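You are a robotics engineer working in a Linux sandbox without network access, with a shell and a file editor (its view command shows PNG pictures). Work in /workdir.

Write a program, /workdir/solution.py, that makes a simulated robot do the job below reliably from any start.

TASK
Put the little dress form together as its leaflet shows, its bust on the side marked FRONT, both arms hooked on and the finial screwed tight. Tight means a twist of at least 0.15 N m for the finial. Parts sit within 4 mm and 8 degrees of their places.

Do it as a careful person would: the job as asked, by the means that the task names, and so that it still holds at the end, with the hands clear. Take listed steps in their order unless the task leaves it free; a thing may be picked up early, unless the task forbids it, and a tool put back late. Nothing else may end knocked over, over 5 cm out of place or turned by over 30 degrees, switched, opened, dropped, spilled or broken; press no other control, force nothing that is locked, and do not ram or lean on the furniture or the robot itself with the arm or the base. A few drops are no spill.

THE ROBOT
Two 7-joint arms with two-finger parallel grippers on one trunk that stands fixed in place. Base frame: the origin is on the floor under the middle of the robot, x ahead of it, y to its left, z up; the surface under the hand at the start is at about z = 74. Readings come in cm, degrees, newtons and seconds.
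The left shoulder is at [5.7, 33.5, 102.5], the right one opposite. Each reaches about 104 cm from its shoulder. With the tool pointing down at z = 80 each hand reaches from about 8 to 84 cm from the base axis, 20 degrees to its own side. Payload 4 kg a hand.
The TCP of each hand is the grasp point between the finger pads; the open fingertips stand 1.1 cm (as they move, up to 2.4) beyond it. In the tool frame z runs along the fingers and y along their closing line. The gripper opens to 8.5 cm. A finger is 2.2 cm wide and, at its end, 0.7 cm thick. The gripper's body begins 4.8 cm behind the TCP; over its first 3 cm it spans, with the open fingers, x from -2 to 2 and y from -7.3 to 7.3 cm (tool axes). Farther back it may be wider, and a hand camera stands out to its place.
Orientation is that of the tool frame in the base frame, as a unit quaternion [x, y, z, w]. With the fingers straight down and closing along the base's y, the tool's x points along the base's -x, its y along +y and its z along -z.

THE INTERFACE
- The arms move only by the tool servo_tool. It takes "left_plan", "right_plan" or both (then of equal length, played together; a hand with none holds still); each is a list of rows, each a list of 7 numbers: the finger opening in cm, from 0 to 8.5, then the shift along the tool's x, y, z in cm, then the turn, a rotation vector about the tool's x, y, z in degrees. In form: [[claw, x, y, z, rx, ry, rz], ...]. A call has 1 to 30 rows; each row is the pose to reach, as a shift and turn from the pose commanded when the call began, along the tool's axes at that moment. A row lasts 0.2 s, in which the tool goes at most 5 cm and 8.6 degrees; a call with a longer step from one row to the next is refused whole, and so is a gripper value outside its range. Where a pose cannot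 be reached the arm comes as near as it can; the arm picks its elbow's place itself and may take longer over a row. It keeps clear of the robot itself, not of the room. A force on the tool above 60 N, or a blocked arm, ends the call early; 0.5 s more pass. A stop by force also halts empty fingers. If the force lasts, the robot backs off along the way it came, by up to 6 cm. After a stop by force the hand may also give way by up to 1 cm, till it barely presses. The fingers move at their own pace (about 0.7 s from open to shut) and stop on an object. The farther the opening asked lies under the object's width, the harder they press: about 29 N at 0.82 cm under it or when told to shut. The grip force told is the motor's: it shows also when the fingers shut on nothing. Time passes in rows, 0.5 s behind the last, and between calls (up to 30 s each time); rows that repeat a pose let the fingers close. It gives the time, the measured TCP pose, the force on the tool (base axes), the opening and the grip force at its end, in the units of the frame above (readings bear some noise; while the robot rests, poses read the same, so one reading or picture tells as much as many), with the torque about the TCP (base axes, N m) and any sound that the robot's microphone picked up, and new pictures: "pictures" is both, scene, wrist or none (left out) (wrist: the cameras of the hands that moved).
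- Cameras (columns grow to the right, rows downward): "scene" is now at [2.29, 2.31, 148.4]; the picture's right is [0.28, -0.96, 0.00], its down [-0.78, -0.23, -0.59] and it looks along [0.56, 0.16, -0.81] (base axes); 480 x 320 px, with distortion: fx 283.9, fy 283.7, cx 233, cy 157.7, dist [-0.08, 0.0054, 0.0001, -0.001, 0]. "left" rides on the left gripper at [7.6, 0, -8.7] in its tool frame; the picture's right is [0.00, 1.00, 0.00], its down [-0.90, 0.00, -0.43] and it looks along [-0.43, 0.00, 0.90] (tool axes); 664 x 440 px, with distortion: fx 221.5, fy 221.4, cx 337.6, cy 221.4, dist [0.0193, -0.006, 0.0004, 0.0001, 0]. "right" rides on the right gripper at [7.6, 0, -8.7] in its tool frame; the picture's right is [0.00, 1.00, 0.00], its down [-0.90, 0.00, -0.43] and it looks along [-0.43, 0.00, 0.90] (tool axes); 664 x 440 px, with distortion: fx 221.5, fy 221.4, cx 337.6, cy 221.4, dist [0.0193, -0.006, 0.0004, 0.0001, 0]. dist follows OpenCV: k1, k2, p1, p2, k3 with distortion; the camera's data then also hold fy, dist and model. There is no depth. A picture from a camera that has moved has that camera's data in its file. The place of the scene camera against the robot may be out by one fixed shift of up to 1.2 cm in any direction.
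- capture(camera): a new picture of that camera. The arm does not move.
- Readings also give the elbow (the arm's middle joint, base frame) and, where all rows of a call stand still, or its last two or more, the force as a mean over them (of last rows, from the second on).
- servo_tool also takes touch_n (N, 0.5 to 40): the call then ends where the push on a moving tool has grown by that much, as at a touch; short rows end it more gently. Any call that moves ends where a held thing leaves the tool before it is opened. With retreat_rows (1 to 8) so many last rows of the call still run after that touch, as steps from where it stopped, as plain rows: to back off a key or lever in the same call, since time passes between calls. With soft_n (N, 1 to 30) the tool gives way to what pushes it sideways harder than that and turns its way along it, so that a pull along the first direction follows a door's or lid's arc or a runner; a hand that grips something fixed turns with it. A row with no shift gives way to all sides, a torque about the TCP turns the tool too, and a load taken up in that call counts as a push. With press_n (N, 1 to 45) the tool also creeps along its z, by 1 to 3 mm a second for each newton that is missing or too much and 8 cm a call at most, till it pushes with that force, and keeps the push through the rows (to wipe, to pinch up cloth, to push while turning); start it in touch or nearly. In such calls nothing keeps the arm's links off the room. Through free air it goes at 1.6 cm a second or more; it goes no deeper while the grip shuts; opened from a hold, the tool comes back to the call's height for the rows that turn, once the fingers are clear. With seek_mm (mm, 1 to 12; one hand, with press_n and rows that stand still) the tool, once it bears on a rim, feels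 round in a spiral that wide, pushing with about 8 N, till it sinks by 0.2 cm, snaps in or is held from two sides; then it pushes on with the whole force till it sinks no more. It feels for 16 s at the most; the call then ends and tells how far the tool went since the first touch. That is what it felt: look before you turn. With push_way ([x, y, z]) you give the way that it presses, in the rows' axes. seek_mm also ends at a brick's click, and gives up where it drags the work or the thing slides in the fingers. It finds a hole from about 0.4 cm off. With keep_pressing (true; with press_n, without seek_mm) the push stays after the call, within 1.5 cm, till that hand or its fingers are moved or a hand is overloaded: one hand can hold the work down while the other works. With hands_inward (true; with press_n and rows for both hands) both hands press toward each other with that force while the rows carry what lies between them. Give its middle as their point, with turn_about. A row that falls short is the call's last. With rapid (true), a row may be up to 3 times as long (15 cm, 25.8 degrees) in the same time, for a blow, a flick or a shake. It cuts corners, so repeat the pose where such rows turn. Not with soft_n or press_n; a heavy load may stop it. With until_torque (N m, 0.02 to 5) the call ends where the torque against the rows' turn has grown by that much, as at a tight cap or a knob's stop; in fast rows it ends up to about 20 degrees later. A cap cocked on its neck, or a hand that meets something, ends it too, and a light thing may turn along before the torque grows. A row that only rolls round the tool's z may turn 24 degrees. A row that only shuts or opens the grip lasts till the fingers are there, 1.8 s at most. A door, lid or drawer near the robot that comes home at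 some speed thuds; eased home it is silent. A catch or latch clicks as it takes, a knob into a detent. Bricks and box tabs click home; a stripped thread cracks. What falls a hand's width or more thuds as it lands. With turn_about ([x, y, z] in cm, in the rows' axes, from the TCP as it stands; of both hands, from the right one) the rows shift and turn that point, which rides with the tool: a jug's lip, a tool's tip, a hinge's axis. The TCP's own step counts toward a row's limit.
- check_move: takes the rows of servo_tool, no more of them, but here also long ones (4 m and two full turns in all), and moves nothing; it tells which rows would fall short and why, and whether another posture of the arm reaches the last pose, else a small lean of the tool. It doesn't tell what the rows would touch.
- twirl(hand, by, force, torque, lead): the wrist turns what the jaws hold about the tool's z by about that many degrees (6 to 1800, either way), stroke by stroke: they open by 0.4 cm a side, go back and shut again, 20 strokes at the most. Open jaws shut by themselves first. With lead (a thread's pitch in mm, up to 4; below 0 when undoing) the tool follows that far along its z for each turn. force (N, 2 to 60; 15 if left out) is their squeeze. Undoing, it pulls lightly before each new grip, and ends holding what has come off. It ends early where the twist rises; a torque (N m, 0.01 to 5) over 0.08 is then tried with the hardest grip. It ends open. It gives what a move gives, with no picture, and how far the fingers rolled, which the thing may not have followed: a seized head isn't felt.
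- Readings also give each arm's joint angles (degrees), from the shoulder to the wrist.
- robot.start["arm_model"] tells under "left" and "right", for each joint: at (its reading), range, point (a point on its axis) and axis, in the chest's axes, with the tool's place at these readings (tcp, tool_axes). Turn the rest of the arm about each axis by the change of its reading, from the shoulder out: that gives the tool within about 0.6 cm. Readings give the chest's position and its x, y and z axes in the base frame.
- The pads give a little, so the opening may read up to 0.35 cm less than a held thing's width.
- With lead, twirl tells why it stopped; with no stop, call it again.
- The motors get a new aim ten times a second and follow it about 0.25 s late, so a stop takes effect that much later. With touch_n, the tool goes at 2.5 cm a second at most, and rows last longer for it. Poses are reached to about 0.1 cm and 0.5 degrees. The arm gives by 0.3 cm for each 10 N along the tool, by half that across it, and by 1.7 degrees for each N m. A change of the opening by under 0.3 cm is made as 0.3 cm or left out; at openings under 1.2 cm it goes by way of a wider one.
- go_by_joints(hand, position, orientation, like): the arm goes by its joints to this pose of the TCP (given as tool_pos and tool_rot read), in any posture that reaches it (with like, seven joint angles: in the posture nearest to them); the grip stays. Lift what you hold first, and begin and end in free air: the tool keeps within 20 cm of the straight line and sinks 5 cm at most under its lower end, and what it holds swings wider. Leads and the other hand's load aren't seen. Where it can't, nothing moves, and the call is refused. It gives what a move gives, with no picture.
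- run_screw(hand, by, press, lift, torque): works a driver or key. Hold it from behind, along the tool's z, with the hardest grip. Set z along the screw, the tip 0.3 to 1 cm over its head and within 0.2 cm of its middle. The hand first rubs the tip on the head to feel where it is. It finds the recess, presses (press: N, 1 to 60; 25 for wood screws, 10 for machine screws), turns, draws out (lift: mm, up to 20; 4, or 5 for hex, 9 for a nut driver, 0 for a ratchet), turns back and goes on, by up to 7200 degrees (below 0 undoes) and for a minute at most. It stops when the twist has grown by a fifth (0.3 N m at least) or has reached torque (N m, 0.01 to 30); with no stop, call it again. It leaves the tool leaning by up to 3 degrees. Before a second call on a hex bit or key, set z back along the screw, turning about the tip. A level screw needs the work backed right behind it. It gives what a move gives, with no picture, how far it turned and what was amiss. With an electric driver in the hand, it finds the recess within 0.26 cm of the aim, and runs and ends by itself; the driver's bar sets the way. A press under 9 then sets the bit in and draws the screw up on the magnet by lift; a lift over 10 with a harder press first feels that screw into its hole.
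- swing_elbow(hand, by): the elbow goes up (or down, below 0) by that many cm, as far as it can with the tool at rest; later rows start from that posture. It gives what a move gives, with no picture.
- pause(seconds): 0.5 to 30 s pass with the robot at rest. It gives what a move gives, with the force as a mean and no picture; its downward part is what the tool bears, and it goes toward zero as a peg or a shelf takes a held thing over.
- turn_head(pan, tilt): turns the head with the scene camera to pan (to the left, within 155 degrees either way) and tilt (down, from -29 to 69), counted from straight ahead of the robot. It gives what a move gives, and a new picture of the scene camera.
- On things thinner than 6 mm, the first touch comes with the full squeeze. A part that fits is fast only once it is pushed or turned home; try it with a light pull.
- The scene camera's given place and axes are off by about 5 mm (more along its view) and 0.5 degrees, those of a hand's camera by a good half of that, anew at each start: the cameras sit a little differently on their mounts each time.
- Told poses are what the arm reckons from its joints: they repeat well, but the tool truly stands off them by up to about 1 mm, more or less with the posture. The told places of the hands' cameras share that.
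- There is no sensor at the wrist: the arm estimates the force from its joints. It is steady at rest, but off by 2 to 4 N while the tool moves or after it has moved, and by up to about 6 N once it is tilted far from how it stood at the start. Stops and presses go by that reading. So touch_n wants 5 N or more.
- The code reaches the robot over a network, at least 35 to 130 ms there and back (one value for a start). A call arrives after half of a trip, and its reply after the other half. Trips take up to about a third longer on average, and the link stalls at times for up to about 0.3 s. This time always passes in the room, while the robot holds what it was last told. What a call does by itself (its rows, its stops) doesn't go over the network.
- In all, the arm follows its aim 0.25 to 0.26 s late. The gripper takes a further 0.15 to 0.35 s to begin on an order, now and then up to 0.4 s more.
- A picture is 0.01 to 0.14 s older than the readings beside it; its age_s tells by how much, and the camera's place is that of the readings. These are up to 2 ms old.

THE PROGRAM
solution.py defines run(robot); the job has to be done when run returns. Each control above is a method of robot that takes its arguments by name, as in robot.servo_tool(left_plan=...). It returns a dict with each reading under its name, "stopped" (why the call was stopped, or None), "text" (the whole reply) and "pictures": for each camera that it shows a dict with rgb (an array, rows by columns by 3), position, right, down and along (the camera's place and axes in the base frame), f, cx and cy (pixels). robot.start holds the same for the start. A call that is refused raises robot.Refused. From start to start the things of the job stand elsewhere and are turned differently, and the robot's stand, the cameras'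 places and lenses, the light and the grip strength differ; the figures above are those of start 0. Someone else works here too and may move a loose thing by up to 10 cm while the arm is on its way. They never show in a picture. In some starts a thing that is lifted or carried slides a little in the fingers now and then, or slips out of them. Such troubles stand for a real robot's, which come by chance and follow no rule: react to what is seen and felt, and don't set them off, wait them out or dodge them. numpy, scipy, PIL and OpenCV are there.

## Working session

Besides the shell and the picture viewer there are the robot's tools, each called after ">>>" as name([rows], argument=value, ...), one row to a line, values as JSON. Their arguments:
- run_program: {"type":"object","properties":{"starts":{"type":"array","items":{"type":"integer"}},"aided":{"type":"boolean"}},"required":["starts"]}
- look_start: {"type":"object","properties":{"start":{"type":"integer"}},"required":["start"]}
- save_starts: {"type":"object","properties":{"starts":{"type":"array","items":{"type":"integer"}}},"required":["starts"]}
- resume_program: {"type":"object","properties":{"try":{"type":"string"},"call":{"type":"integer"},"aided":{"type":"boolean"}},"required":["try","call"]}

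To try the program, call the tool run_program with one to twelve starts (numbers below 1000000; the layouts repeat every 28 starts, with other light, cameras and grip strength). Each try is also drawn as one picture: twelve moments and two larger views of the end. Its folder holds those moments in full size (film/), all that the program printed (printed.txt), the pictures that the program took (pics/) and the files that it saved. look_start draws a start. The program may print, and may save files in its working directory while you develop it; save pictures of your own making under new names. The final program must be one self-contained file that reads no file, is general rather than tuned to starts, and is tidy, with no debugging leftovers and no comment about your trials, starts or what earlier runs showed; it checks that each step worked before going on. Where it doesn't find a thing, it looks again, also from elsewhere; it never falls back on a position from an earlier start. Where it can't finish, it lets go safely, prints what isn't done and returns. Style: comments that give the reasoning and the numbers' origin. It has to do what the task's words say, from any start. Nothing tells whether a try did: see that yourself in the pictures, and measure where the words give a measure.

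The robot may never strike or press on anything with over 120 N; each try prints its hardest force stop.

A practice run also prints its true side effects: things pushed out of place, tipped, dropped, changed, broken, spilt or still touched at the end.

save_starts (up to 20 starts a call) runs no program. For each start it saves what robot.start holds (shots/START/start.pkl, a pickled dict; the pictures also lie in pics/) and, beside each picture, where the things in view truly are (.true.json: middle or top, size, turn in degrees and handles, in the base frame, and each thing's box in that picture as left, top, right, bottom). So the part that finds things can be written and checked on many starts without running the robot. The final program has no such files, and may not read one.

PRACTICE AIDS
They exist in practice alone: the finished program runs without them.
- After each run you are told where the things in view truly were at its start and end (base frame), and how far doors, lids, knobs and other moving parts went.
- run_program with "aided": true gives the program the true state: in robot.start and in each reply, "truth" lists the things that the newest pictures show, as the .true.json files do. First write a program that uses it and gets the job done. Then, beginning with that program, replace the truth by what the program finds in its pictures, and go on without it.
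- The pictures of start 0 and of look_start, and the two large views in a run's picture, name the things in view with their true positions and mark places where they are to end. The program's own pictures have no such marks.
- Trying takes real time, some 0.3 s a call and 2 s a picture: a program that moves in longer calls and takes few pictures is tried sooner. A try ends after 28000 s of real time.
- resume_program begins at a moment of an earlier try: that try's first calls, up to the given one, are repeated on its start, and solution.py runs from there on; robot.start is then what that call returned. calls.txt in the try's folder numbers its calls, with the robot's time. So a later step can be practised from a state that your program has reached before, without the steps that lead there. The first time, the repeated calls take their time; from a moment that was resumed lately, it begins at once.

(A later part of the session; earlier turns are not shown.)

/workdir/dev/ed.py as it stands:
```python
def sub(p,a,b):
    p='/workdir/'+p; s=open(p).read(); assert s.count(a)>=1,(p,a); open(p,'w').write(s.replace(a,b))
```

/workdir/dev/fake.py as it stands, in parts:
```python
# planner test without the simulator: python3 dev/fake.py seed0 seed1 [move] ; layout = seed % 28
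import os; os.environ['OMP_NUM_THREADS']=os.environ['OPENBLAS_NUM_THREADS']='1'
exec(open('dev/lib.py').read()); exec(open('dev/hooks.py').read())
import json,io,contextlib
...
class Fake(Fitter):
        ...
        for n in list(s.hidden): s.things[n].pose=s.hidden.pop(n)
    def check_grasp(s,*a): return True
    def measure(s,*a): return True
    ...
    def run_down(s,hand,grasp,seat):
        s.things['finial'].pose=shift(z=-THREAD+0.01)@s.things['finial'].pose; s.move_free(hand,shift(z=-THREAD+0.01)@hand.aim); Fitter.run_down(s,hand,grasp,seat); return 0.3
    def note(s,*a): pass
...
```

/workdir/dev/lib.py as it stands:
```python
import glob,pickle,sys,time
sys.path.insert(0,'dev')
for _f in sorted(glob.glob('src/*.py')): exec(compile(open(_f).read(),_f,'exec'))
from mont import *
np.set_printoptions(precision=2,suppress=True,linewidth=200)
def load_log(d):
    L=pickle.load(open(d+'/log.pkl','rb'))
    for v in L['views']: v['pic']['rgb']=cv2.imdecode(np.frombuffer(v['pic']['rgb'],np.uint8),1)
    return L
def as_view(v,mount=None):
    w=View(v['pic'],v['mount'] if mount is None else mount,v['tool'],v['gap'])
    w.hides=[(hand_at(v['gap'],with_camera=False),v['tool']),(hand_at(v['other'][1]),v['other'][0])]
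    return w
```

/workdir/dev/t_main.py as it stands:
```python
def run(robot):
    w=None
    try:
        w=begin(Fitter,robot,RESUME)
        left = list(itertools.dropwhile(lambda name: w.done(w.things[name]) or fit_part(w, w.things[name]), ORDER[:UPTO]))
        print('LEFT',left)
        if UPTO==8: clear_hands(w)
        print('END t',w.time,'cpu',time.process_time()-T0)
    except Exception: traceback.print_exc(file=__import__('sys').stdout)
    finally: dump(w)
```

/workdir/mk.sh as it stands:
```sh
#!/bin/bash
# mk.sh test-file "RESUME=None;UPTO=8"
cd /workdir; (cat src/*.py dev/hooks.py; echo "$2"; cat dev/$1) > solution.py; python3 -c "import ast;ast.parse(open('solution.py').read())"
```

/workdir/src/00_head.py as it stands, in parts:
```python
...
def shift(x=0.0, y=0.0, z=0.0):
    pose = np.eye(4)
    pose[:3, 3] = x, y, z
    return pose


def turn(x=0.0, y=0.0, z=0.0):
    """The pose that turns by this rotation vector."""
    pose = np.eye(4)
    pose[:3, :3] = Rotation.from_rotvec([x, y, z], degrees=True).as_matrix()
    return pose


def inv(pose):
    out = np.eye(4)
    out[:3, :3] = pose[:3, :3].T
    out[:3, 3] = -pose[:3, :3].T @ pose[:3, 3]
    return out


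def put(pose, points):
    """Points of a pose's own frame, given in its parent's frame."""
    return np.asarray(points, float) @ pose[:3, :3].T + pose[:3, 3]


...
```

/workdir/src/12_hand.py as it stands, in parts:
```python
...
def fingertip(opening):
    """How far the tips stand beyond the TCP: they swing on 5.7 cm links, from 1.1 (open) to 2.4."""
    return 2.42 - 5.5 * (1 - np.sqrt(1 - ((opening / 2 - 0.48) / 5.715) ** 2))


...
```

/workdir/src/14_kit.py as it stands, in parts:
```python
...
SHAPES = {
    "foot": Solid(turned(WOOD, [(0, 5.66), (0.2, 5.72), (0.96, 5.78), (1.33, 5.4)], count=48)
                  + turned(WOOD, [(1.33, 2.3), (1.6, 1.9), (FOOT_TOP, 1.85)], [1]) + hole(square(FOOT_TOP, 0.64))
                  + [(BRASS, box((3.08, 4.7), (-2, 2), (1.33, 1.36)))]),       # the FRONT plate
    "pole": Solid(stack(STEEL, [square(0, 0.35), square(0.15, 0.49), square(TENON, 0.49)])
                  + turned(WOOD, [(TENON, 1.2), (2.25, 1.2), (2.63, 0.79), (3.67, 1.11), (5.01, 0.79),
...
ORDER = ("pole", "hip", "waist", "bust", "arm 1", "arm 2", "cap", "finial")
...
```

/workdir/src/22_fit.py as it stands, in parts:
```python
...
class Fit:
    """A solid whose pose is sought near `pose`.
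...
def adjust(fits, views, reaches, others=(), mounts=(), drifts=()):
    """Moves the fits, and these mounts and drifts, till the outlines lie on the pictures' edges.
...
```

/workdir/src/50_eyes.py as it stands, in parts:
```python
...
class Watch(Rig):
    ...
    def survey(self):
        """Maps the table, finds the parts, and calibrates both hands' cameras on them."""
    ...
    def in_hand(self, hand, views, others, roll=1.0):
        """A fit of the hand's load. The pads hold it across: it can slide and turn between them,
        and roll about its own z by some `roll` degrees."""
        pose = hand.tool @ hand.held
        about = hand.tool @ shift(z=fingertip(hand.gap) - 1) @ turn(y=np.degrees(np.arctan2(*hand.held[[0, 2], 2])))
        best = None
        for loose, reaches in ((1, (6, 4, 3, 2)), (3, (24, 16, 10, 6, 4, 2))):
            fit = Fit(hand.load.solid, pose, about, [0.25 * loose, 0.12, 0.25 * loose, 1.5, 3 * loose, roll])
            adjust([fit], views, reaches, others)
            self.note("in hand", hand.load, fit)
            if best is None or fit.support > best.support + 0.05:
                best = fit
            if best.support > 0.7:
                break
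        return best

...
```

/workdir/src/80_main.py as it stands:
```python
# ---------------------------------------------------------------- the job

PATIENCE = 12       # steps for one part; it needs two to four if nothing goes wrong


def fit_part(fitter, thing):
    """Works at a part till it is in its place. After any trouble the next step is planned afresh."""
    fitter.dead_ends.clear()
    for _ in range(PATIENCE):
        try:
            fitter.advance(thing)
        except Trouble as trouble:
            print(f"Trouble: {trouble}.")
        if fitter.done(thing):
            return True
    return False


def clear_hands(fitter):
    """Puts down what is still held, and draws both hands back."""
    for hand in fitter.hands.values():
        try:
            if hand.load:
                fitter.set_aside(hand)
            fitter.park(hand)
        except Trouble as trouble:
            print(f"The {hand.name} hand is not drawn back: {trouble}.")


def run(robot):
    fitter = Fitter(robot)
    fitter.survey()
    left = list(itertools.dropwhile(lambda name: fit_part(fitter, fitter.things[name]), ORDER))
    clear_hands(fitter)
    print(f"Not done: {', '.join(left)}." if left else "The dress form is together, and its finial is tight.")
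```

View /workdir/pics/see.png

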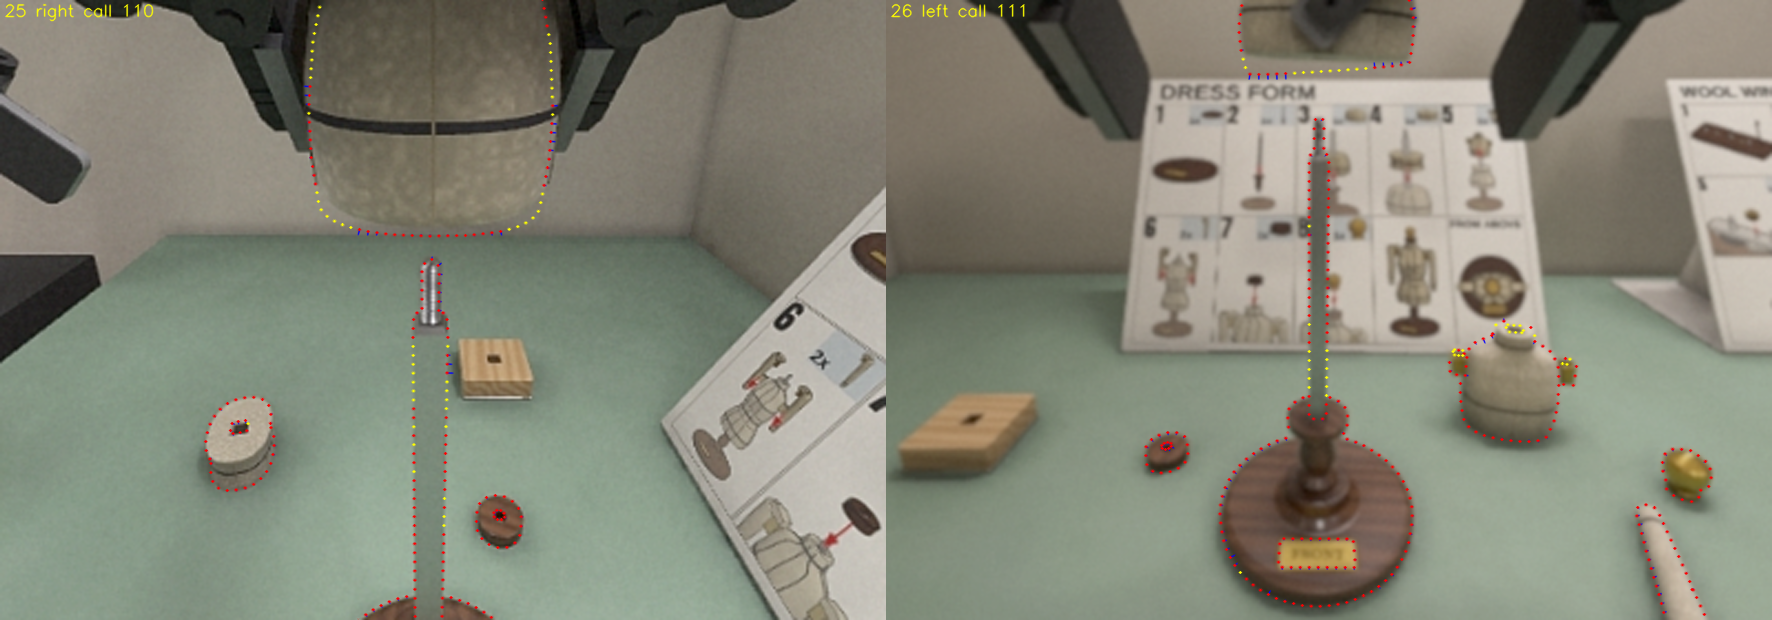

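```bash
cd /workdir && cat > /tmp/ms.py <<'EOF'
exec(open('dev/lib.py').read())
L=load_log('runs/022_start18')
for ids in ((25,26),(27,28),(41,42),(15,16)):
    vs=[as_view(L['views'][i]) for i in ids]; v=L['views'][ids[0]]
    kind,pose=v['loads'][0]; tool=v['tool']; held=inv(tool)@pose; solid=SHAPES[kind]
    others=[(SHAPES[n.split()[0]],p) for n,p in v['known'].items() if p is not None]
    T=v['truth'][{'hip':'hip','waist':'waist','pole':'pole'}[kind]][0]
    print(kind,'start err',put(pose,solid.middle)-T['centre'],T['tilt'])
    about = tool @ shift(z=fingertip(v['gap']) - 1) @ turn(y=np.degrees(np.arctan2(*held[[0, 2], 2])))
    for dx,dz,p in [(0,0,0),(0,.4,0),(0,-.4,0),(.4,0,0),(-.4,0,0),(0,0,5),(0,0,-5),(0,.8,0)]:
        t=time.process_time()
        fit=Fit(solid,pose,about,[0.5,0.12,0.5,1.5,6,1]); fit.change[:]=dx,0,dz,0,p,0
        adjust([fit],vs,(6,4,3,2),others)
        print((dx,dz,p),f'{fit.support:.2f}/{fit.seen}',fit.change,put(fit.pose,solid.middle)-T['centre'],f'{time.process_time()-t:.2f}')
EOF
python3 /tmp/ms.py
```

```text
hip start err [ 0.02  0.41 -0.26] 2
(0, 0, 0) 0.45/239 [-0.6   0.02  0.25 -0.18 -2.68 -0.02] [-0.   -0.22 -0.01] 0.09
(0, 0.4, 0) 0.60/236 [-0.45 -0.02  0.3  -0.01 -1.75  0.02] [ 0.04 -0.06  0.04] 0.09
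(0, -0.4, 0) 0.32/244 [-0.36  0.03 -0.31  0.43  5.71 -0.07] [-0.01  0.09 -0.58] 0.09
(0.4, 0, 0) 0.60/236 [-0.45 -0.02  0.3  -0.01 -1.75  0.02] [ 0.04 -0.06  0.04] 0.09
(-0.4, 0, 0) 0.45/239 [-0.63  0.02  0.25 -0.07 -2.59 -0.02] [ 0.   -0.24 -0.  ] 0.09
(0, 0, 5) 0.63/236 [-0.45 -0.01  0.29 -0.14 -1.66  0.  ] [ 0.02 -0.06  0.03] 0.09
(0, 0, -5) 0.45/239 [-0.65  0.02  0.26  0.06 -2.46 -0.01] [-0.   -0.26  0.  ] 0.09
(0, 0.8, 0) 0.45/206 [-0.54  0.01  0.39  0.18  0.49 -0.04] [ 0.01 -0.13  0.13] 0.08
hip start err [ 0.02  0.41 -0.26] 2
(0, 0, 0) 0.41/238 [-0.55  0.02  0.23 -0.48 -2.85 -0.05] [-0.01 -0.16 -0.02] 0.09
(0, 0.4, 0) 0.61/236 [-0.44 -0.02  0.29 -0.02 -1.72  0.02] [ 0.04 -0.05  0.04] 0.09
(0, -0.4, 0) 0.31/244 [-0.37  0.04 -0.3   0.34  5.78 -0.06] [-0.02  0.08 -0.58] 0.09
(0.4, 0, 0) 0.61/236 [-0.45 -0.02  0.29 -0.   -1.73  0.02] [ 0.04 -0.05  0.04] 0.08
(-0.4, 0, 0) 0.43/239 [-0.59  0.02  0.24 -0.26 -2.74 -0.03] [-0.   -0.2  -0.01] 0.09
(0, 0, 5) 0.62/236 [-0.45 -0.01  0.29 -0.08 -1.67  0.01] [ 0.03 -0.05  0.03] 0.09
(0, 0, -5) 0.43/239 [-0.59  0.02  0.25 -0.23 -2.74 -0.02] [-0.   -0.21 -0.01] 0.09
(0, 0.8, 0) 0.43/204 [-0.55  0.01  0.4   0.15  0.96 -0.03] [ 0.01 -0.14  0.14] 0.08
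waist start err [ 0.04 -0.07 -0.05] 3
(0, 0, 0) 0.74/171 [ 0.07 -0.    0.08  0.55 -2.28  0.08] [0.04 0.02 0.01] 0.08
(0, 0.4, 0) 0.63/172 [ 0.06 -0.    0.04  0.33 -0.57  0.09] [ 0.04 -0.01 -0.02] 0.08
(0, -0.4, 0) 0.37/186 [ 0.04  0.08 -0.5   0.44 -4.2  -0.07] [-0.05  0.01 -0.59] 0.08
(0.4, 0, 0) 0.74/165 [ 0.07 -0.01  0.06  0.43 -2.04  0.09] [ 0.04  0.02 -0.  ] 0.08
(-0.4, 0, 0) 0.72/166 [ 0.07 -0.01  0.07  0.47 -2.06  0.09] [ 0.04  0.02 -0.  ] 0.08
(0, 0, 5) 0.76/173 [ 0.07 -0.01  0.09  0.56 -2.66  0.05] [0.04 0.03 0.02] 0.08
(0, 0, -5) 0.73/164 [ 0.08 -0.01  0.06  0.3  -1.9   0.08] [ 0.05  0.03 -0.01] 0.08
(0, 0.8, 0) 0.53/171 [ 0.02 -0.    0.16  0.22  1.53  0.04] [ 0.05 -0.06  0.12] 0.08
pole start err [-0.21 -0.02  0.13] 1
(0, 0, 0) 0.69/256 [ 0.21 -0.   -0.05 -0.2   0.87 -0.01] [-0.   -0.02  0.07] 0.10
(0, 0.4, 0) 0.69/256 [ 0.21 -0.   -0.05 -0.2   0.87 -0.01] [-0.   -0.02  0.07] 0.10
(0, -0.4, 0) 0.69/256 [ 0.21 -0.   -0.05 -0.2   0.88 -0.01] [-0.   -0.02  0.07] 0.10
(0.4, 0, 0) 0.69/256 [ 0.21 -0.   -0.05 -0.2   0.88 -0.01] [-0.   -0.02  0.07] 0.10
(-0.4, 0, 0) 0.69/256 [ 0.21 -0.   -0.05 -0.2   0.87 -0.01] [-0.   -0.02  0.07] 0.10
(0, 0, 5) 0.44/254 [ 0.05 -0.    0.33 -0.15  5.06 -0.01] [-0.16 -0.02  0.41] 0.10
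(0, 0, -5) 0.57/250 [ 0.08 -0.   -0.05 -0.25 -0.16 -0.  ] [-0.13 -0.02  0.08] 0.10
(0, 0.8, 0) 0.39/251 [ 0.07 -0.    0.21 -0.2   0.03  0.01] [-0.14 -0.02  0.33] 0.10
```

```bash
cd /workdir && python3 - <<'EOF'
exec(open('dev/ed.py').read())
p='src/50_eyes.py'
s=open(p).read()
a=s.index("        best = None\n        for loose, reaches in"); b=s.index("    def check_grasp")
s=s[:a]+'''        best = Fit(hand.load.solid, pose, about, [0.25, 0.12, 0.25, 1.5, 3, roll])
        adjust([best], views, (6, 4, 3, 2), others)
        # Once the part has slid, edges of the background lie nearer than its own: so start elsewhere too.
        for far, enough in ((0.4, 0.72), (0.9, 0.5), (1.6, 0.4)):
            for x, z, pitch in np.vstack([np.eye(3), -np.eye(3)]) * far if best.support < enough else ():
                fit = Fit(hand.load.solid, pose, about, [1.5 * far, 0.12, 1.5 * far, 1.5, 15 * far, roll])
                fit.change[[0, 2, 4]] = x, z, 12 * pitch
                adjust([fit], views, (16 * far, 10 * far, 3, 2), others)
                if fit.support > best.support + 0.03:
                    best = fit
        self.note("in hand", hand.load, best)
        return best

'''+s[b:]
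open(p,'w').write(s)
sub('dev/fake.py',"Fitter.run_down(s,hand,grasp,seat); return 0.3","Fitter.run_down(s,hand,grasp,seat); return 0.3")
sub('src/80_main.py','''    fitter.survey()
    left = list(itertools.dropwhile(lambda name: fit_part(fitter, fitter.things[name]), ORDER))
''','''    try:
        fitter.survey()
    except Trouble as trouble:      # the parts that are still missing are sought again below
        print(f"Trouble: {trouble}.")
    left = list(itertools.dropwhile(lambda name: fit_part(fitter, fitter.things[name]), ORDER))
''')
EOF
python3 - <<'EOF'
import numpy as np
print(np.arange(-6.4-3,6.4+3.01,.5)[[0,6,-7,-1]])
EOF
./mk.sh t_main.py "RESUME=None;UPTO=8"
```

```text
[-9.4 -6.4  6.1  9.1]
```

>>> run_program(starts=[0,2,3,4,5,6,7,8,9,10], aided=true)

```text
start 0: the program ran to its end; ended at 1148 s after 495 calls; force stops 0; side effects: none; picture: runs/025_start0/film.png
truly, at the start (base frame, cm): square pole middle [48.0, 4.9, 75.3], turned -44.0 degrees; hip section middle [43.8, 30.6, 76.3], turned -64.0 degrees; waist section middle [67.2, 13.1, 75.3], turned 179.0 degrees; bust section middle [74.8, 2.1, 78.0], turned 100.0 degrees; padded arm middle [52.3, -12.3, 74.7], turned -65.0 degrees; padded arm middle [63.2, -24.4, 74.7], turned -85.0 degrees; neck cap middle [74.0, 17.1, 74.5], turned -73.0 degrees; finial middle [75.1, -25.7, 75.4], turned -146.0 degrees; dress form foot middle [63.5, 0.0, 75.3], turned -90.0 degrees; broken gear middle [59.5, -40.5, 74.6], turned -90.0 degrees; pole holder middle [69.5, 25.0, 75.1], turned -90.0 degrees; crank middle [66.5, -54.2, 81.7], turned -90.0 degrees
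truly, at the end (base frame, cm): square pole middle [63.5, 0.0, 86.4], turned -3.0 degrees; hip section middle [63.5, 0.0, 83.3], turned -93.0 degrees; waist section middle [63.5, 0.0, 86.9], turned -93.0 degrees; bust section middle [63.3, 0.0, 92.2], turned -93.0 degrees; padded arm middle [63.3, -4.6, 89.5], turned -93.0 degrees; padded arm middle [63.8, 4.6, 89.5], turned 87.0 degrees; neck cap middle [63.6, 0.0, 96.7], turned -75.0 degrees; finial middle [63.5, 0.0, 98.6], turned -146.0 degrees; broken gear middle [59.5, -40.5, 74.6], turned -90.0 degrees; crank middle [66.5, -54.2, 81.7], turned -90.0 degrees; pole holder middle [69.5, 25.0, 75.1], turned -90.0 degrees
t 1.2 yaw -19.8 | err [ 0.01 -0.03  0.05] true yaw -166.0 tilt 0
  [378|v88] host pole: sup 0.22/6 ch [-0.01 -0.   -0.    0.01 -0.02  0.  ] [63.56 -0.03 86.37] tilt 0.1 yaw 178.7 | err [ 0.06 -0.03 -0.03] true yaw -2.0 tilt 0
  [378|v88] load finial: sup 0.79/79 ch [-0.   -0.    0.01  0.05  0.58 -0.  ] [63.52 -0.03 99.27] tilt 1.1 yaw -19.8 | err [ 0.02 -0.03  0.07] true yaw -166.0 tilt 0
  [378] lowered finial: 0.01 [0.6 1.  4.6]
  [383|v90] form foot: sup 0.80/615 ch [-0.03  0.01  0.    0.    0.01 -0.05] [63.57 -0.01 75.33] tilt 0.1 yaw 178.6 | err [ 0.07 -0.01  0.03] true yaw -90.0 tilt 0
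  [383|v90] host finial: sup 0.80/83 ch [-0.02  0.01 -0.03 -0.   -0.    0.  ] [63.54 -0.04 99.24] tilt 0.1 yaw 28.7 | err [ 0.04 -0.04  0.04] true yaw -166.0 tilt 0
== state 383: finial
[383 t=844 cpu=136] tighten
[383 t=844 cpu=137] go_to right <[ 63.1  -2.  106.9] head 78 tilt 15 cam up>
[383 t=844 cpu=137] park left [[ 16.58  44.65 -18.45  39.19 
[387 t=859 cpu=138] go_to left <[56.   0.  95.4] head 0 tilt 78 cam up>
  [392|v92] form foot: sup 0.75/671 ch [ 0.04 -0.06 -0.03 -0.01  0.   -0.  ] [63.53  0.05 75.3 ] tilt 0.1 yaw 178.6 | err [ 0.03  0.05 -0.  ] true yaw -90.0 tilt 0
  [392|v92] host finial: sup 0.85/95 ch [-0.01 -0.03 -0.02  0.01  0.   -0.  ] [63.51 -0.01 99.18] tilt 0.1 yaw 28.6 | err [ 0.01 -0.01 -0.02] true yaw -166.0 tilt 0
  [398] twist finial: 0.02 0.53
  [402] twist finial: 0.02 0.5
  [406] twist finial: 0.02 0.47
  [410] twist finial: 0.03 0.44
  [414] twist finial: 0.03 0.42
  [418] twist finial: 0.02 0.39
  [422] twist finial: 0.05 0.36
  [426] twist finial: 0.02 0.33
  [430] twist finial: 0.03 0.31
  [434] twist finial: 0.02 0.28
  [438] twist finial: 0.04 0.25
  [442] twist finial: 0.02 0.22
  [446] twist finial: 0.03 0.19
  [450] twist finial: 0.02 0.17
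  [454] twist finial: 0.03 0.14
  [458] twist finial: 0.02 0.11
  [462] twist finial: 0.02 0.08
  [466] twist finial: 0.02 0.06
  [470] twist finial: 0.02 0.03
  [474] twist finial: 0.01 0.0
  [478] twist finial: 0.02 0.0
  [482] twist finial: 0.25 0.0
  [487|v94] form foot: sup 0.74/659 ch [-0.03 -0.05 -0.01  0.    0.   -1.36] [63.56  0.1  75.29] tilt 0.1 yaw 177.2 | err [ 0.06  0.1  -0.01] true yaw -90.0 tilt 0
  [487|v94] host finial: sup 0.74/94 ch [-0.01 -0.   -0.02  0.    0.    0.01] [63.53  0.04 98.59] tilt 0.1 yaw 42.3 | err [ 0.03  0.04 -0.01] true yaw -146.0 tilt 0
LEFT []
[487 t=1135 cpu=140] park left
[489 t=1143 cpu=140] park right
END t 1147.9 cpu 140.638927698
== end state 491

start 2: the program ran to its end; ended at 1339 s after 629 calls; force stops 0; side effects: none; picture: runs/025_start2/film.png
truly, at the start (base frame, cm): square pole middle [71.7, 5.7, 75.3], turned -112.0 degrees; hip section middle [57.5, 8.9, 76.3], turned 75.0 degrees; waist section middle [68.0, 26.2, 75.3], turned -54.0 degrees; bust section middle [77.5, -28.0, 78.0], turned 119.0 degrees; padded arm middle [58.8, -22.4, 74.7], turned -90.0 degrees; padded arm middle [65.1, -31.7, 74.7], turned -102.0 degrees; neck cap middle [59.1, -4.4, 74.5], turned 158.0 degrees; finial middle [63.8, -37.5, 75.4], turned -81.0 degrees; pole holder middle [74.5, 15.0, 75.1], turned -90.0 degrees; dress form foot middle [68.5, -10.0, 75.3], turned -90.0 degrees
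truly, at the end (base frame, cm): square pole middle [68.5, -10.0, 86.4], turned 87.0 degrees; hip section middle [68.5, -10.0, 83.3], turned 87.0 degrees; waist section middle [68.5, -10.0, 86.9], turned -93.0 degrees; bust section middle [68.3, -10.0, 92.2], turned -93.0 degrees; padded arm middle [68.7, -5.3, 89.5], turned 87.0 degrees; padded arm middle [68.3, -14.6, 89.5], turned -93.0 degrees; neck cap middle [68.5, -9.9, 96.7], turned 171.0 degrees; finial middle [68.5, -10.0, 98.6], turned -102.0 degrees; broken gear middle [64.5, -50.5, 74.6], turned -90.0 degrees
-0.    0.11] true yaw -115.0 tilt 0
  [510|v124] host pole: sup 0.14/4 ch [ 0. -0. -0.  0.  0.  0.] [ 68.51 -10.04  86.45] tilt 0.1 yaw 178.9 | err [ 0.01 -0.04  0.05] true yaw 89.0 tilt 0
  [510|v124] load finial: sup 0.83/78 ch [-0.    0.02  0.01  0.17  0.84 -0.  ] [ 68.53 -10.02  99.31] tilt 1.3 yaw -34.4 | err [ 0.03 -0.02  0.11] true yaw -115.0 tilt 0
  [510] lowered finial: -0.02 [ 0.3 -1.   3.8]
  [515|v126] form foot: sup 0.84/611 ch [ 0.04  0.   -0.    0.01 -0.01 -0.01] [ 68.45 -10.01  75.38] tilt 0.7 yaw 177.8 | err [-0.05 -0.01  0.08] true yaw -90.0 tilt 0
  [515|v126] host finial: sup 0.88/82 ch [-0.01  0.02 -0.06 -0.01  0.    0.03] [ 68.47 -10.    99.28] tilt 0.1 yaw 13.9 | err [-0.03  0.    0.08] true yaw -115.0 tilt 0
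== state 515: finial
[515 t=1039 cpu=169] tighten
[515 t=1039 cpu=170] go_to right <[ 67.6 -11.8 107. ] head 64 tilt 15 cam up>
[515 t=1039 cpu=170] park left [[  7.41  43.88 -18.14  40.52 
[519 t=1053 cpu=171] go_to left <[61.1 -8.  95.5] head -15 tilt 78 cam up>
  [525|v128] form foot: sup 0.79/693 ch [ 0.04  0.07 -0.01  0.01 -0.    0.01] [ 68.41 -10.08  75.37] tilt 0.7 yaw 177.8 | err [-0.09 -0.08  0.07] true yaw -90.0 tilt 0
  [525|v128] host finial: sup 0.94/97 ch [ 0.02 -0.01  0.    0.    0.01 -0.01] [ 68.45 -10.07  99.27] tilt 0.1 yaw 13.9 | err [-0.05 -0.07  0.07] true yaw -115.0 tilt 0
  [531] twist finial: 0.04 0.53
  [535] twist finial: 0.03 0.5
  [539] twist finial: 0.02 0.47
  [543] twist finial: 0.02 0.44
  [547] twist finial: -0.01 0.42
  [551] twist finial: 0.01 0.39
  [555] twist finial: 0.0 0.36
  [559] twist finial: 0.01 0.33
  [563] twist finial: 0.03 0.31
  [567] twist finial: 0.06 0.28
  [571] twist finial: 0.01 0.25
  [575] twist finial: 0.03 0.22
  [579] twist finial: 0.03 0.19
  [583] twist finial: 0.04 0.17
  [587] twist finial: 0.02 0.14
  [591] twist finial: 0.03 0.11
  [595] twist finial: 0.03 0.08
  [599] twist finial: 0.02 0.06
  [603] twist finial: 0.02 0.03
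  [607] twist finial: 0.02 0.0
  [611] twist finial: 0.0 0.0
  [615] twist finial: 0.29 0.0
  [620|v130] form foot: sup 0.77/694 ch [-0.02 -0.   -0.02  0.01  0.   -1.65] [ 68.42 -10.08  75.35] tilt 0.7 yaw 176.1 | err [-0.08 -0.08  0.05] true yaw -90.0 tilt 0
  [620|v130] host finial: sup 0.79/98 ch [ 0.    0.   -0.01  0.    0.   -0.01] [ 68.46 -10.06  98.68] tilt 0.1 yaw 27.2 | err [-0.04 -0.06  0.08] true yaw -102.0 tilt 0
LEFT []
[620 t=1324 cpu=173] park left
[623 t=1334 cpu=173] park right
END t 1338.6 cpu 173.395739768
== end state 625

start 3: the program ran to its end; ended at 1188 s after 521 calls; force stops 0; side effects: none; picture: runs/025_start3/film.png
truly, at the start (base frame, cm): square pole middle [60.6, 28.5, 75.3], turned 1.0 degrees; hip section middle [74.1, 10.8, 76.3], turned -92.0 degrees; waist section middle [48.9, 14.6, 75.3], turned 175.0 degrees; bust section middle [75.9, -28.1, 78.0], turned -66.0 degrees; padded arm middle [52.6, -9.0, 74.7], turned -87.0 degrees; padded arm middle [55.6, -18.4, 74.7], turned -89.0 degrees; neck cap middle [72.8, -7.0, 74.5], turned 91.0 degrees; finial middle [71.9, -14.6, 75.4], turned -154.0 degrees; pole holder middle [69.5, 30.0, 75.1], turned -90.0 degrees; dress form foot middle [63.5, 5.0, 75.3], turned -90.0 degrees; broken gear middle [59.5, -35.5, 74.6], turned -90.0 degrees
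truly, at the end (base frame, cm): square pole middle [63.5, 5.0, 86.4], turned 87.0 degrees; hip section middle [63.6, 5.0, 83.3], turned -93.0 degrees; waist section middle [63.6, 5.0, 86.9], turned -93.0 degrees; bust section middle [63.3, 5.0, 92.2], turned -93.0 degrees; padded arm middle [63.3, 0.3, 89.5], turned -93.0 degrees; padded arm middle [63.8, 9.6, 89.5], turned 87.0 degrees; neck cap middle [63.6, 4.9, 96.7], turned 71.0 degrees; finial middle [63.5, 5.0, 98.6], turned -148.0 degrees; broken gear middle [59.5, -35.5, 74.6], turned -90.0 degrees; crank middle [66.5, -49.2, 81.7], turned -90.0 degrees; pole holder middle [69.5, 30.0, 75.1], turned -90.0 degrees; drive gear middle [66.5, -50.5, 78.3], turned -90.0 degrees; winding cone middle [66.5, -59.3, 84.4], turned -90.0 degrees; thumb nut middle [66.5, -55.3, 78.7], turned -90.0 degrees; bridge plate middle [66.5, -54.1, 77.6], turned -90.0 degrees
 0.33/3 ch [ 0.  0. -0. -0.  0.  0.] [63.61  4.9  86.4 ] tilt 0.0 yaw 178.1 | err [ 0.01 -0.1  -0.  ] true yaw 88.0 tilt 0
  [390|v94] load finial: sup 0.75/68 ch [-0.   -0.01  0.02 -0.03 -0.38  0.01] [63.56  4.98 99.2 ] tilt 0.8 yaw -20.5 | err [-0.04 -0.02 -0.  ] true yaw -174.0 tilt 0
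  [390] lowered finial: -0.09 [ 0.5 -0.2  4.1]
  [395|v96] form foot: sup 0.83/546 ch [ 0.05 -0.03  0.    0.01 -0.    0.21] [63.54  4.98 75.35] tilt 0.1 yaw 177.7 | err [ 0.04 -0.02  0.05] true yaw -90.0 tilt 0
  [395|v96] host finial: sup 0.88/73 ch [ 0.02  0.01 -0.   -0.    0.01 -0.  ] [63.58  4.95 99.29] tilt 0.1 yaw 28.3 | err [ 0.08 -0.05  0.09] true yaw -174.0 tilt 0
== state 395: finial
[395 t=853 cpu=157] tighten
[395 t=853 cpu=158] go_to left <[ 61.7   4.3 107. ] head 18 tilt 15 cam up>
[395 t=853 cpu=158] park right [[ 28.29  38.56 -10.91  49.5  
[401 t=869 cpu=160] go_to right <[63.5 -2.6 95.4] head 90 tilt 78 cam up>
  [408|v98] form foot: sup 0.88/512 ch [ 0.04 -0.01 -0.   -0.    0.01 -0.23] [63.5   5.   75.35] tilt 0.1 yaw 177.4 | err [-0.   -0.    0.05] true yaw -90.0 tilt 0
  [408|v98] host finial: sup 0.77/95 ch [-0.03  0.02 -0.06 -0.01 -0.01  0.  ] [63.5   4.96 99.23] tilt 0.0 yaw 28.1 | err [ 0.   -0.04  0.03] true yaw -174.0 tilt 0
  [414] twist finial: 0.0 0.52
  [418] twist finial: 0.02 0.49
  [422] twist finial: 0.03 0.46
  [426] twist finial: 0.02 0.43
  [430] twist finial: 0.04 0.41
  [434] twist finial: 0.03 0.38
  [438] twist finial: 0.04 0.35
  [442] twist finial: 0.03 0.32
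  [446] twist finial: 0.03 0.3
  [450] twist finial: 0.03 0.27
  [454] twist finial: -0.04 0.24
  [458] twist finial: 0.01 0.21
  [462] twist finial: 0.02 0.18
  [466] twist finial: 0.03 0.16
  [470] twist finial: 0.02 0.13
  [474] twist finial: -0.01 0.1
  [478] twist finial: 0.03 0.07
  [482] twist finial: 0.02 0.05
  [486] twist finial: 0.01 0.02
  [490] twist finial: 0.01 0.0
  [494] twist finial: 0.03 0.0
  [498] twist finial: -0.05 0.0
  [502] twist finial: 0.09 0.0
  [506] twist finial: 0.16 0.0
  [510] twist finial: 0.22 0.0
  [515|v100] form foot: sup 0.86/531 ch [-0.01  0.04  0.   -0.   -0.   -1.04] [63.51  4.95 75.36] tilt 0.1 yaw 176.4 | err [ 0.01 -0.05  0.06] true yaw -91.0 tilt 0
  [515|v100] host finial: sup 0.72/96 ch [-0.03  0.07 -0.02 -0.02 -0.01  0.  ] [63.5   4.99 98.66] tilt 0.1 yaw -17.9 | err [ 0.   -0.01  0.06] true yaw -148.0 tilt 0
LEFT []
[515 t=1177 cpu=162] park left
[517 t=1182 cpu=162] park right
END t 1187.8 cpu 162.727471872
== end state 520

start 4: the program ran to its end; ended at 1111 s after 493 calls; force stops 0; side effects: none; picture: runs/025_start4/film.png
truly, at the start (base frame, cm): square pole middle [57.3, 16.8, 75.3], turned 80.0 degrees; hip section middle [81.1, 9.3, 76.3], turned -46.0 degrees; waist section middle [57.8, 4.0, 75.3], turned -81.0 degrees; bust section middle [60.5, -34.9, 78.0], turned -153.0 degrees; padded arm middle [54.6, -15.5, 74.7], turned -112.0 degrees; padded arm middle [68.0, -18.8, 74.7], turned -59.0 degrees; neck cap middle [56.9, -6.3, 74.5], turned 17.0 degrees; finial middle [78.1, -25.1, 75.4], turned -45.0 degrees; dress form foot middle [68.5, -5.0, 75.3], turned -90.0 degrees; pole holder middle [74.5, 20.0, 75.1], turned -90.0 degrees; broken gear middle [64.5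, -45.5, 74.6], turned -90.0 degrees
truly, at the end (base frame, cm): square pole middle [68.5, -5.0, 86.4], turned -3.0 degrees; hip section middle [68.5, -5.0, 83.3], turned -92.0 degrees; waist section middle [68.5, -5.0, 86.9], turned -93.0 degrees; bust section middle [68.3, -5.0, 92.2], turned -93.0 degrees; padded arm middle [68.3, -9.6, 89.5], turned -93.0 degrees; padded arm middle [68.8, -0.4, 89.5], turned 87.0 degrees; neck cap middle [68.5, -5.0, 96.7], turned 43.0 degrees; finial middle [68.5, -5.0, 98.6], turned -37.0 degrees; broken gear middle [64.5, -45.5, 74.6], turned -90.0 degrees
49  0.  ] [68.51 -5.04 99.09] tilt 1.5 yaw -19.2 | err [-0.09  0.06 -0.11] true yaw -64.0 tilt 0
  [375|v96] host pole: sup 0.29/4 ch [-0. -0. -0.  0. -0.  0.] [68.56 -5.12 86.41] tilt 0.1 yaw 178.6 | err [-0.04 -0.02  0.01] true yaw -2.0 tilt 0
  [375|v96] load finial: sup 0.72/68 ch [-0.    0.   -0.01 -0.02 -2.13 -0.  ] [68.53 -5.06 99.17] tilt 2.1 yaw -19.2 | err [-0.07  0.04 -0.03] true yaw -64.0 tilt 0
  [375] lowered finial: -0.13 [-0.9  0.2  3.4]
  [380|v98] form foot: sup 0.83/550 ch [ 0.08 -0.01  0.    0.01  0.01  0.14] [68.47 -5.1  75.38] tilt 0.3 yaw 178.5 | err [-0.03 -0.1   0.08] true yaw -90.0 tilt 0
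  [380|v98] host finial: sup 0.88/73 ch [ 0.01  0.01 -0.01 -0.    0.01  0.01] [68.49 -5.09 99.3 ] tilt 0.1 yaw 28.8 | err [-0.01 -0.09  0.1 ] true yaw -64.0 tilt 0
== state 380: finial
[380 t=800 cpu=135] tighten
[380 t=800 cpu=136] go_to right <[ 67.8  -8.3 106.7] head 79 tilt 24 cam up>
[383 t=810 cpu=136] go_to left <[68.5  2.5 95.5] head -90 tilt 78 cam up>
  [389|v100] form foot: sup 0.83/521 ch [ 0.03  0.01 -0.02  0.    0.01 -0.15] [68.44 -5.11 75.37] tilt 0.3 yaw 178.3 | err [-0.06 -0.11  0.07] true yaw -90.0 tilt 0
  [389|v100] host finial: sup 0.90/95 ch [-0.01  0.01 -0.04 -0.   -0.   -0.01] [68.44 -5.09 99.25] tilt 0.1 yaw 28.6 | err [-0.06 -0.09  0.05] true yaw -64.0 tilt 0
  [395] twist finial: 0.02 0.54
  [399] twist finial: 0.02 0.51
  [403] twist finial: 0.01 0.48
  [407] twist finial: 0.0 0.45
  [411] twist finial: 0.03 0.42
  [415] twist finial: 0.02 0.4
  [419] twist finial: 0.01 0.37
  [423] twist finial: 0.03 0.34
  [427] twist finial: 0.01 0.31
  [431] twist finial: 0.02 0.29
  [435] twist finial: 0.02 0.26
  [439] twist finial: 0.0 0.23
  [443] twist finial: -0.05 0.2
  [447] twist finial: 0.08 0.17
  [451] twist finial: 0.01 0.15
  [455] twist finial: 0.04 0.12
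  [459] twist finial: 0.03 0.09
  [463] twist finial: 0.03 0.06
  [467] twist finial: 0.04 0.04
  [471] twist finial: 0.03 0.01
  [475] twist finial: 0.03 0.0
  [479] twist finial: 0.17 0.0
  [483] twist finial: 0.23 0.0
  [488|v102] form foot: sup 0.81/526 ch [-0.   -0.03  0.01  0.    0.01 -1.52] [68.44 -5.08 75.37] tilt 0.2 yaw 176.8 | err [-0.06 -0.08  0.07] true yaw -90.0 tilt 0
  [488|v102] host finial: sup 0.74/96 ch [ 0.01  0.01  0.01 -0.    0.01  0.02] [68.44 -5.04 98.7 ] tilt 0.1 yaw 42.1 | err [-0.06 -0.04  0.1 ] true yaw -37.0 tilt 0
LEFT []
[488 t=1099 cpu=140] park left
[491 t=1106 cpu=140] park right
END t 1111.1 cpu 140.13056325699998
== end state 493

start 5: the program ran to its end; ended at 1035 s after 461 calls; force stops 0; side effects: none; picture: runs/025_start5/film.png
truly, at the start (base frame, cm): square pole middle [67.7, 37.6, 75.3], turned 140.0 degrees; hip section middle [58.7, 15.6, 76.3], turned -93.0 degrees; waist section middle [82.2, 29.5, 75.3], turned 47.0 degrees; bust section middle [74.8, -19.9, 78.0], turned -125.0 degrees; padded arm middle [47.9, 0.0, 74.7], turned -92.0 degrees; padded arm middle [61.1, -11.2, 74.7], turned -81.0 degrees; neck cap middle [41.3, 19.0, 74.5], turned 46.0 degrees; finial middle [65.4, -19.8, 75.4], turned 174.0 degrees; dress form foot middle [63.5, 0.0, 75.3], turned -90.0 degrees; pole holder middle [69.5, 25.0, 75.1], turned -90.0 degrees
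truly, at the end (base frame, cm): square pole middle [63.5, 0.0, 86.4], turned 87.0 degrees; hip section middle [63.5, 0.0, 83.3], turned -93.0 degrees; waist section middle [63.6, 0.0, 86.9], turned -93.0 degrees; bust section middle [63.3, 0.0, 92.2], turned -93.0 degrees; padded arm middle [63.3, -4.7, 89.5], turned -93.0 degrees; padded arm middle [63.8, 4.6, 89.5], turned 87.0 degrees; neck cap middle [63.6, -0.1, 96.7], turned -76.0 degrees; finial middle [63.5, 0.0, 98.6], turned 163.0 degrees; broken gear middle [59.5, -40.5, 74.6], turned -90.0 degrees; crank middle [66.5, -54.2, 81.7], turned -90.0 degrees; pole holder middle [69.5, 25.0, 75.1], turned -90.0 degrees
0.02  0.06] true yaw 154.0 tilt 0
  [344|v89] host pole: sup 0.22/6 ch [-0.   -0.   -0.    0.01 -0.01  0.  ] [63.49 -0.11 86.39] tilt 0.3 yaw 178.9 | err [-0.01 -0.01 -0.01] true yaw 89.0 tilt 0
  [344|v89] load finial: sup 0.80/83 ch [-0.    0.    0.01  0.06  0.23 -0.  ] [63.55 -0.08 99.29] tilt 0.8 yaw -19.3 | err [-0.05  0.02  0.09] true yaw 154.0 tilt 0
  [344] lowered finial: 0.01 [ 1.8 -1.5  4.5]
  [349|v91] form foot: sup 0.85/628 ch [ 0.05 -0.01  0.   -0.01  0.01 -0.04] [63.41 -0.1  75.34] tilt 0.6 yaw 178.3 | err [-0.09 -0.1   0.04] true yaw -90.0 tilt 0
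  [349|v91] host finial: sup 0.85/84 ch [-0.02  0.02 -0.03 -0.   -0.01  0.  ] [63.45 -0.04 99.25] tilt 0.3 yaw 28.9 | err [-0.05  0.06  0.05] true yaw 154.0 tilt 0
== state 349: finial
[349 t=719 cpu=117] tighten
[349 t=719 cpu=118] go_to right <[ 63.1  -2.  106.9] head 79 tilt 15 cam up>
[349 t=719 cpu=118] park left [[ 16.83  45.04 -18.39  38.29 
[353 t=734 cpu=119] go_to left <[55.9 -0.1 95.5] head 0 tilt 78 cam up>
  [358|v93] form foot: sup 0.80/705 ch [-0.05  0.   -0.05 -0.02  0.01 -0.05] [63.47 -0.1  75.29] tilt 0.5 yaw 178.3 | err [-0.03 -0.1  -0.01] true yaw -90.0 tilt 0
  [358|v93] host finial: sup 0.91/98 ch [-0.02 -0.   -0.03  0.   -0.   -0.01] [63.48 -0.06 99.17] tilt 0.2 yaw 28.8 | err [-0.02  0.04 -0.03] true yaw 154.0 tilt 0
  [364] twist finial: 0.04 0.52
  [368] twist finial: 0.03 0.5
  [372] twist finial: 0.02 0.47
  [376] twist finial: -0.02 0.44
  [380] twist finial: 0.03 0.41
  [384] twist finial: 0.06 0.39
  [388] twist finial: 0.01 0.36
  [392] twist finial: 0.01 0.33
  [396] twist finial: 0.05 0.3
  [400] twist finial: -0.01 0.27
  [404] twist finial: 0.02 0.25
  [408] twist finial: 0.01 0.22
  [412] twist finial: 0.02 0.19
  [416] twist finial: 0.02 0.16
  [420] twist finial: 0.02 0.14
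  [424] twist finial: 0.03 0.11
  [428] twist finial: 0.02 0.08
  [432] twist finial: 0.01 0.05
  [436] twist finial: 0.03 0.02
  [440] twist finial: 0.02 0.0
  [444] twist finial: 0.03 0.0
  [448] twist finial: 0.19 0.0
  [452] twist finial: 0.21 0.0
  [457|v95] form foot: sup 0.76/698 ch [-0.06 -0.06 -0.02 -0.01  0.01 -1.71] [63.53 -0.04 75.27] tilt 0.5 yaw 176.6 | err [ 0.03 -0.04 -0.03] true yaw -91.0 tilt 0
  [457|v95] host finial: sup 0.75/97 ch [-0.02  0.01 -0.02 -0.   -0.    0.01] [63.52  0.   98.58] tilt 0.2 yaw 42.1 | err [ 0.02  0.   -0.02] true yaw 163.0 tilt 0
LEFT []
[457 t=1022 cpu=122] park left
[459 t=1030 cpu=122] park right
END t 1035.0 cpu 122.186356751
== end state 461

start 6: the program ran to its end; ended at 1257 s after 581 calls; force stops 0; side effects: none; picture: runs/025_start6/film.png
truly, at the start (base frame, cm): square pole middle [72.7, 25.3, 75.3], turned 53.0 degrees; hip section middle [45.0, 12.6, 76.3], turned 172.0 degrees; waist section middle [46.4, -11.9, 75.3], turned -48.0 degrees; bust section middle [76.0, -9.8, 78.0], turned 25.0 degrees; padded arm middle [49.8, -20.6, 74.7], turned -70.0 degrees; padded arm middle [66.5, -34.0, 74.7], turned -127.0 degrees; neck cap middle [53.4, 3.3, 74.5], turned -53.0 degrees; finial middle [69.6, -25.5, 75.4], turned -153.0 degrees; dress form foot middle [63.5, -10.0, 75.3], turned -90.0 degrees; broken gear middle [59.5, -50.5, 74.6], turned -90.0 degrees; pole holder middle [69.5, 15.0, 75.1], turned -90.0 degrees
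truly, at the end (base frame, cm): square pole middle [63.5, -10.0, 86.4], turned 177.0 degrees; hip section middle [63.5, -10.0, 83.3], turned -93.0 degrees; waist section middle [63.6, -10.0, 86.9], turned 87.0 degrees; bust section middle [63.3, -10.0, 92.2], turned -93.0 degrees; padded arm middle [63.8, -5.4, 89.5], turned 87.0 degrees; padded arm middle [63.3, -14.6, 89.5], turned -93.0 degrees; neck cap middle [63.6, -10.0, 96.7], turned -109.0 degrees; finial middle [63.5, -10.0, 98.6], turned 178.0 degrees; broken gear middle [59.5, -50.5, 74.6], turned -90.0 degrees
2] tilt 0.2 yaw 178.4 | err [ 0.   -0.01  0.02] true yaw 178.0 tilt 0
  [443|v104] load finial: sup 0.69/77 ch [-0.01  0.01  0.04 -0.02  0.18 -0.  ] [63.58 -9.99 99.35] tilt 0.4 yaw -50.0 | err [-0.02 -0.09  0.15] true yaw 155.0 tilt 0
  [443] lowered finial: 0.04 [-0.7 -0.8  4.8]
  [448|v106] form foot: sup 0.76/635 ch [ 0.06  0.04  0.01 -0.01  0.01 -0.04] [63.42 -9.99 75.36] tilt 0.1 yaw 178.7 | err [-0.08  0.01  0.06] true yaw -90.0 tilt 0
  [448|v106] host finial: sup 0.80/84 ch [-0.08  0.03  0.03 -0.01 -0.02 -0.02] [ 63.5  -10.04  99.34] tilt 0.2 yaw -1.7 | err [-0.   -0.04  0.14] true yaw 156.0 tilt 0
== state 448: finial
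[448 t=900 cpu=144] tighten
[448 t=900 cpu=145] go_to right <[ 63.1 -12.  107. ] head 79 tilt 15 cam up>
[448 t=900 cpu=145] park left [[  5.03  39.11 -19.79  49.84 
[453 t=917 cpu=146] go_to left <[56.2 -8.1 95.5] head -15 tilt 78 cam up>
  [459|v108] form foot: sup 0.74/692 ch [-0.05 -0.08 -0.02 -0.01  0.01 -0.11] [63.48 -9.91 75.34] tilt 0.1 yaw 178.6 | err [-0.02  0.09  0.04] true yaw -90.0 tilt 0
  [459|v108] host finial: sup 0.93/97 ch [-0.06 -0.02 -0.09  0.01 -0.01 -0.01] [63.49 -9.99 99.24] tilt 0.2 yaw -1.8 | err [-0.01  0.01  0.04] true yaw 156.0 tilt 0
  [465] twist finial: 0.05 0.52
  [469] twist finial: 0.0 0.49
  [473] twist finial: 0.04 0.47
  [477] twist finial: 0.03 0.44
  [481] twist finial: 0.01 0.41
  [485] twist finial: 0.08 0.38
  [489] twist finial: 0.05 0.35
  [493] twist finial: 0.04 0.33
  [497] twist finial: 0.02 0.3
  [501] twist finial: 0.03 0.27
  [505] twist finial: 0.03 0.24
  [509] twist finial: 0.06 0.22
  [513] twist finial: 0.01 0.19
  [517] twist finial: 0.02 0.16
  [521] twist finial: 0.03 0.13
  [525] twist finial: 0.0 0.1
  [529] twist finial: 0.02 0.08
  [533] twist finial: 0.01 0.05
  [537] twist finial: 0.07 0.02
  [541] twist finial: 0.03 0.0
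  [545] twist finial: 0.02 0.0
  [549] twist finial: 0.11 0.0
  [553] twist finial: 0.12 0.0
  [557] twist finial: 0.15 0.0
  [561] twist finial: 0.09 0.0
  [565] twist finial: 0.2 0.0
  [569] twist finial: 0.26 0.0
  [574|v110] form foot: sup 0.74/689 ch [-0.04 -0.02 -0.01 -0.01 -0.   -1.63] [63.52 -9.9  75.33] tilt 0.1 yaw 177.0 | err [0.02 0.1  0.03] true yaw -91.0 tilt 0
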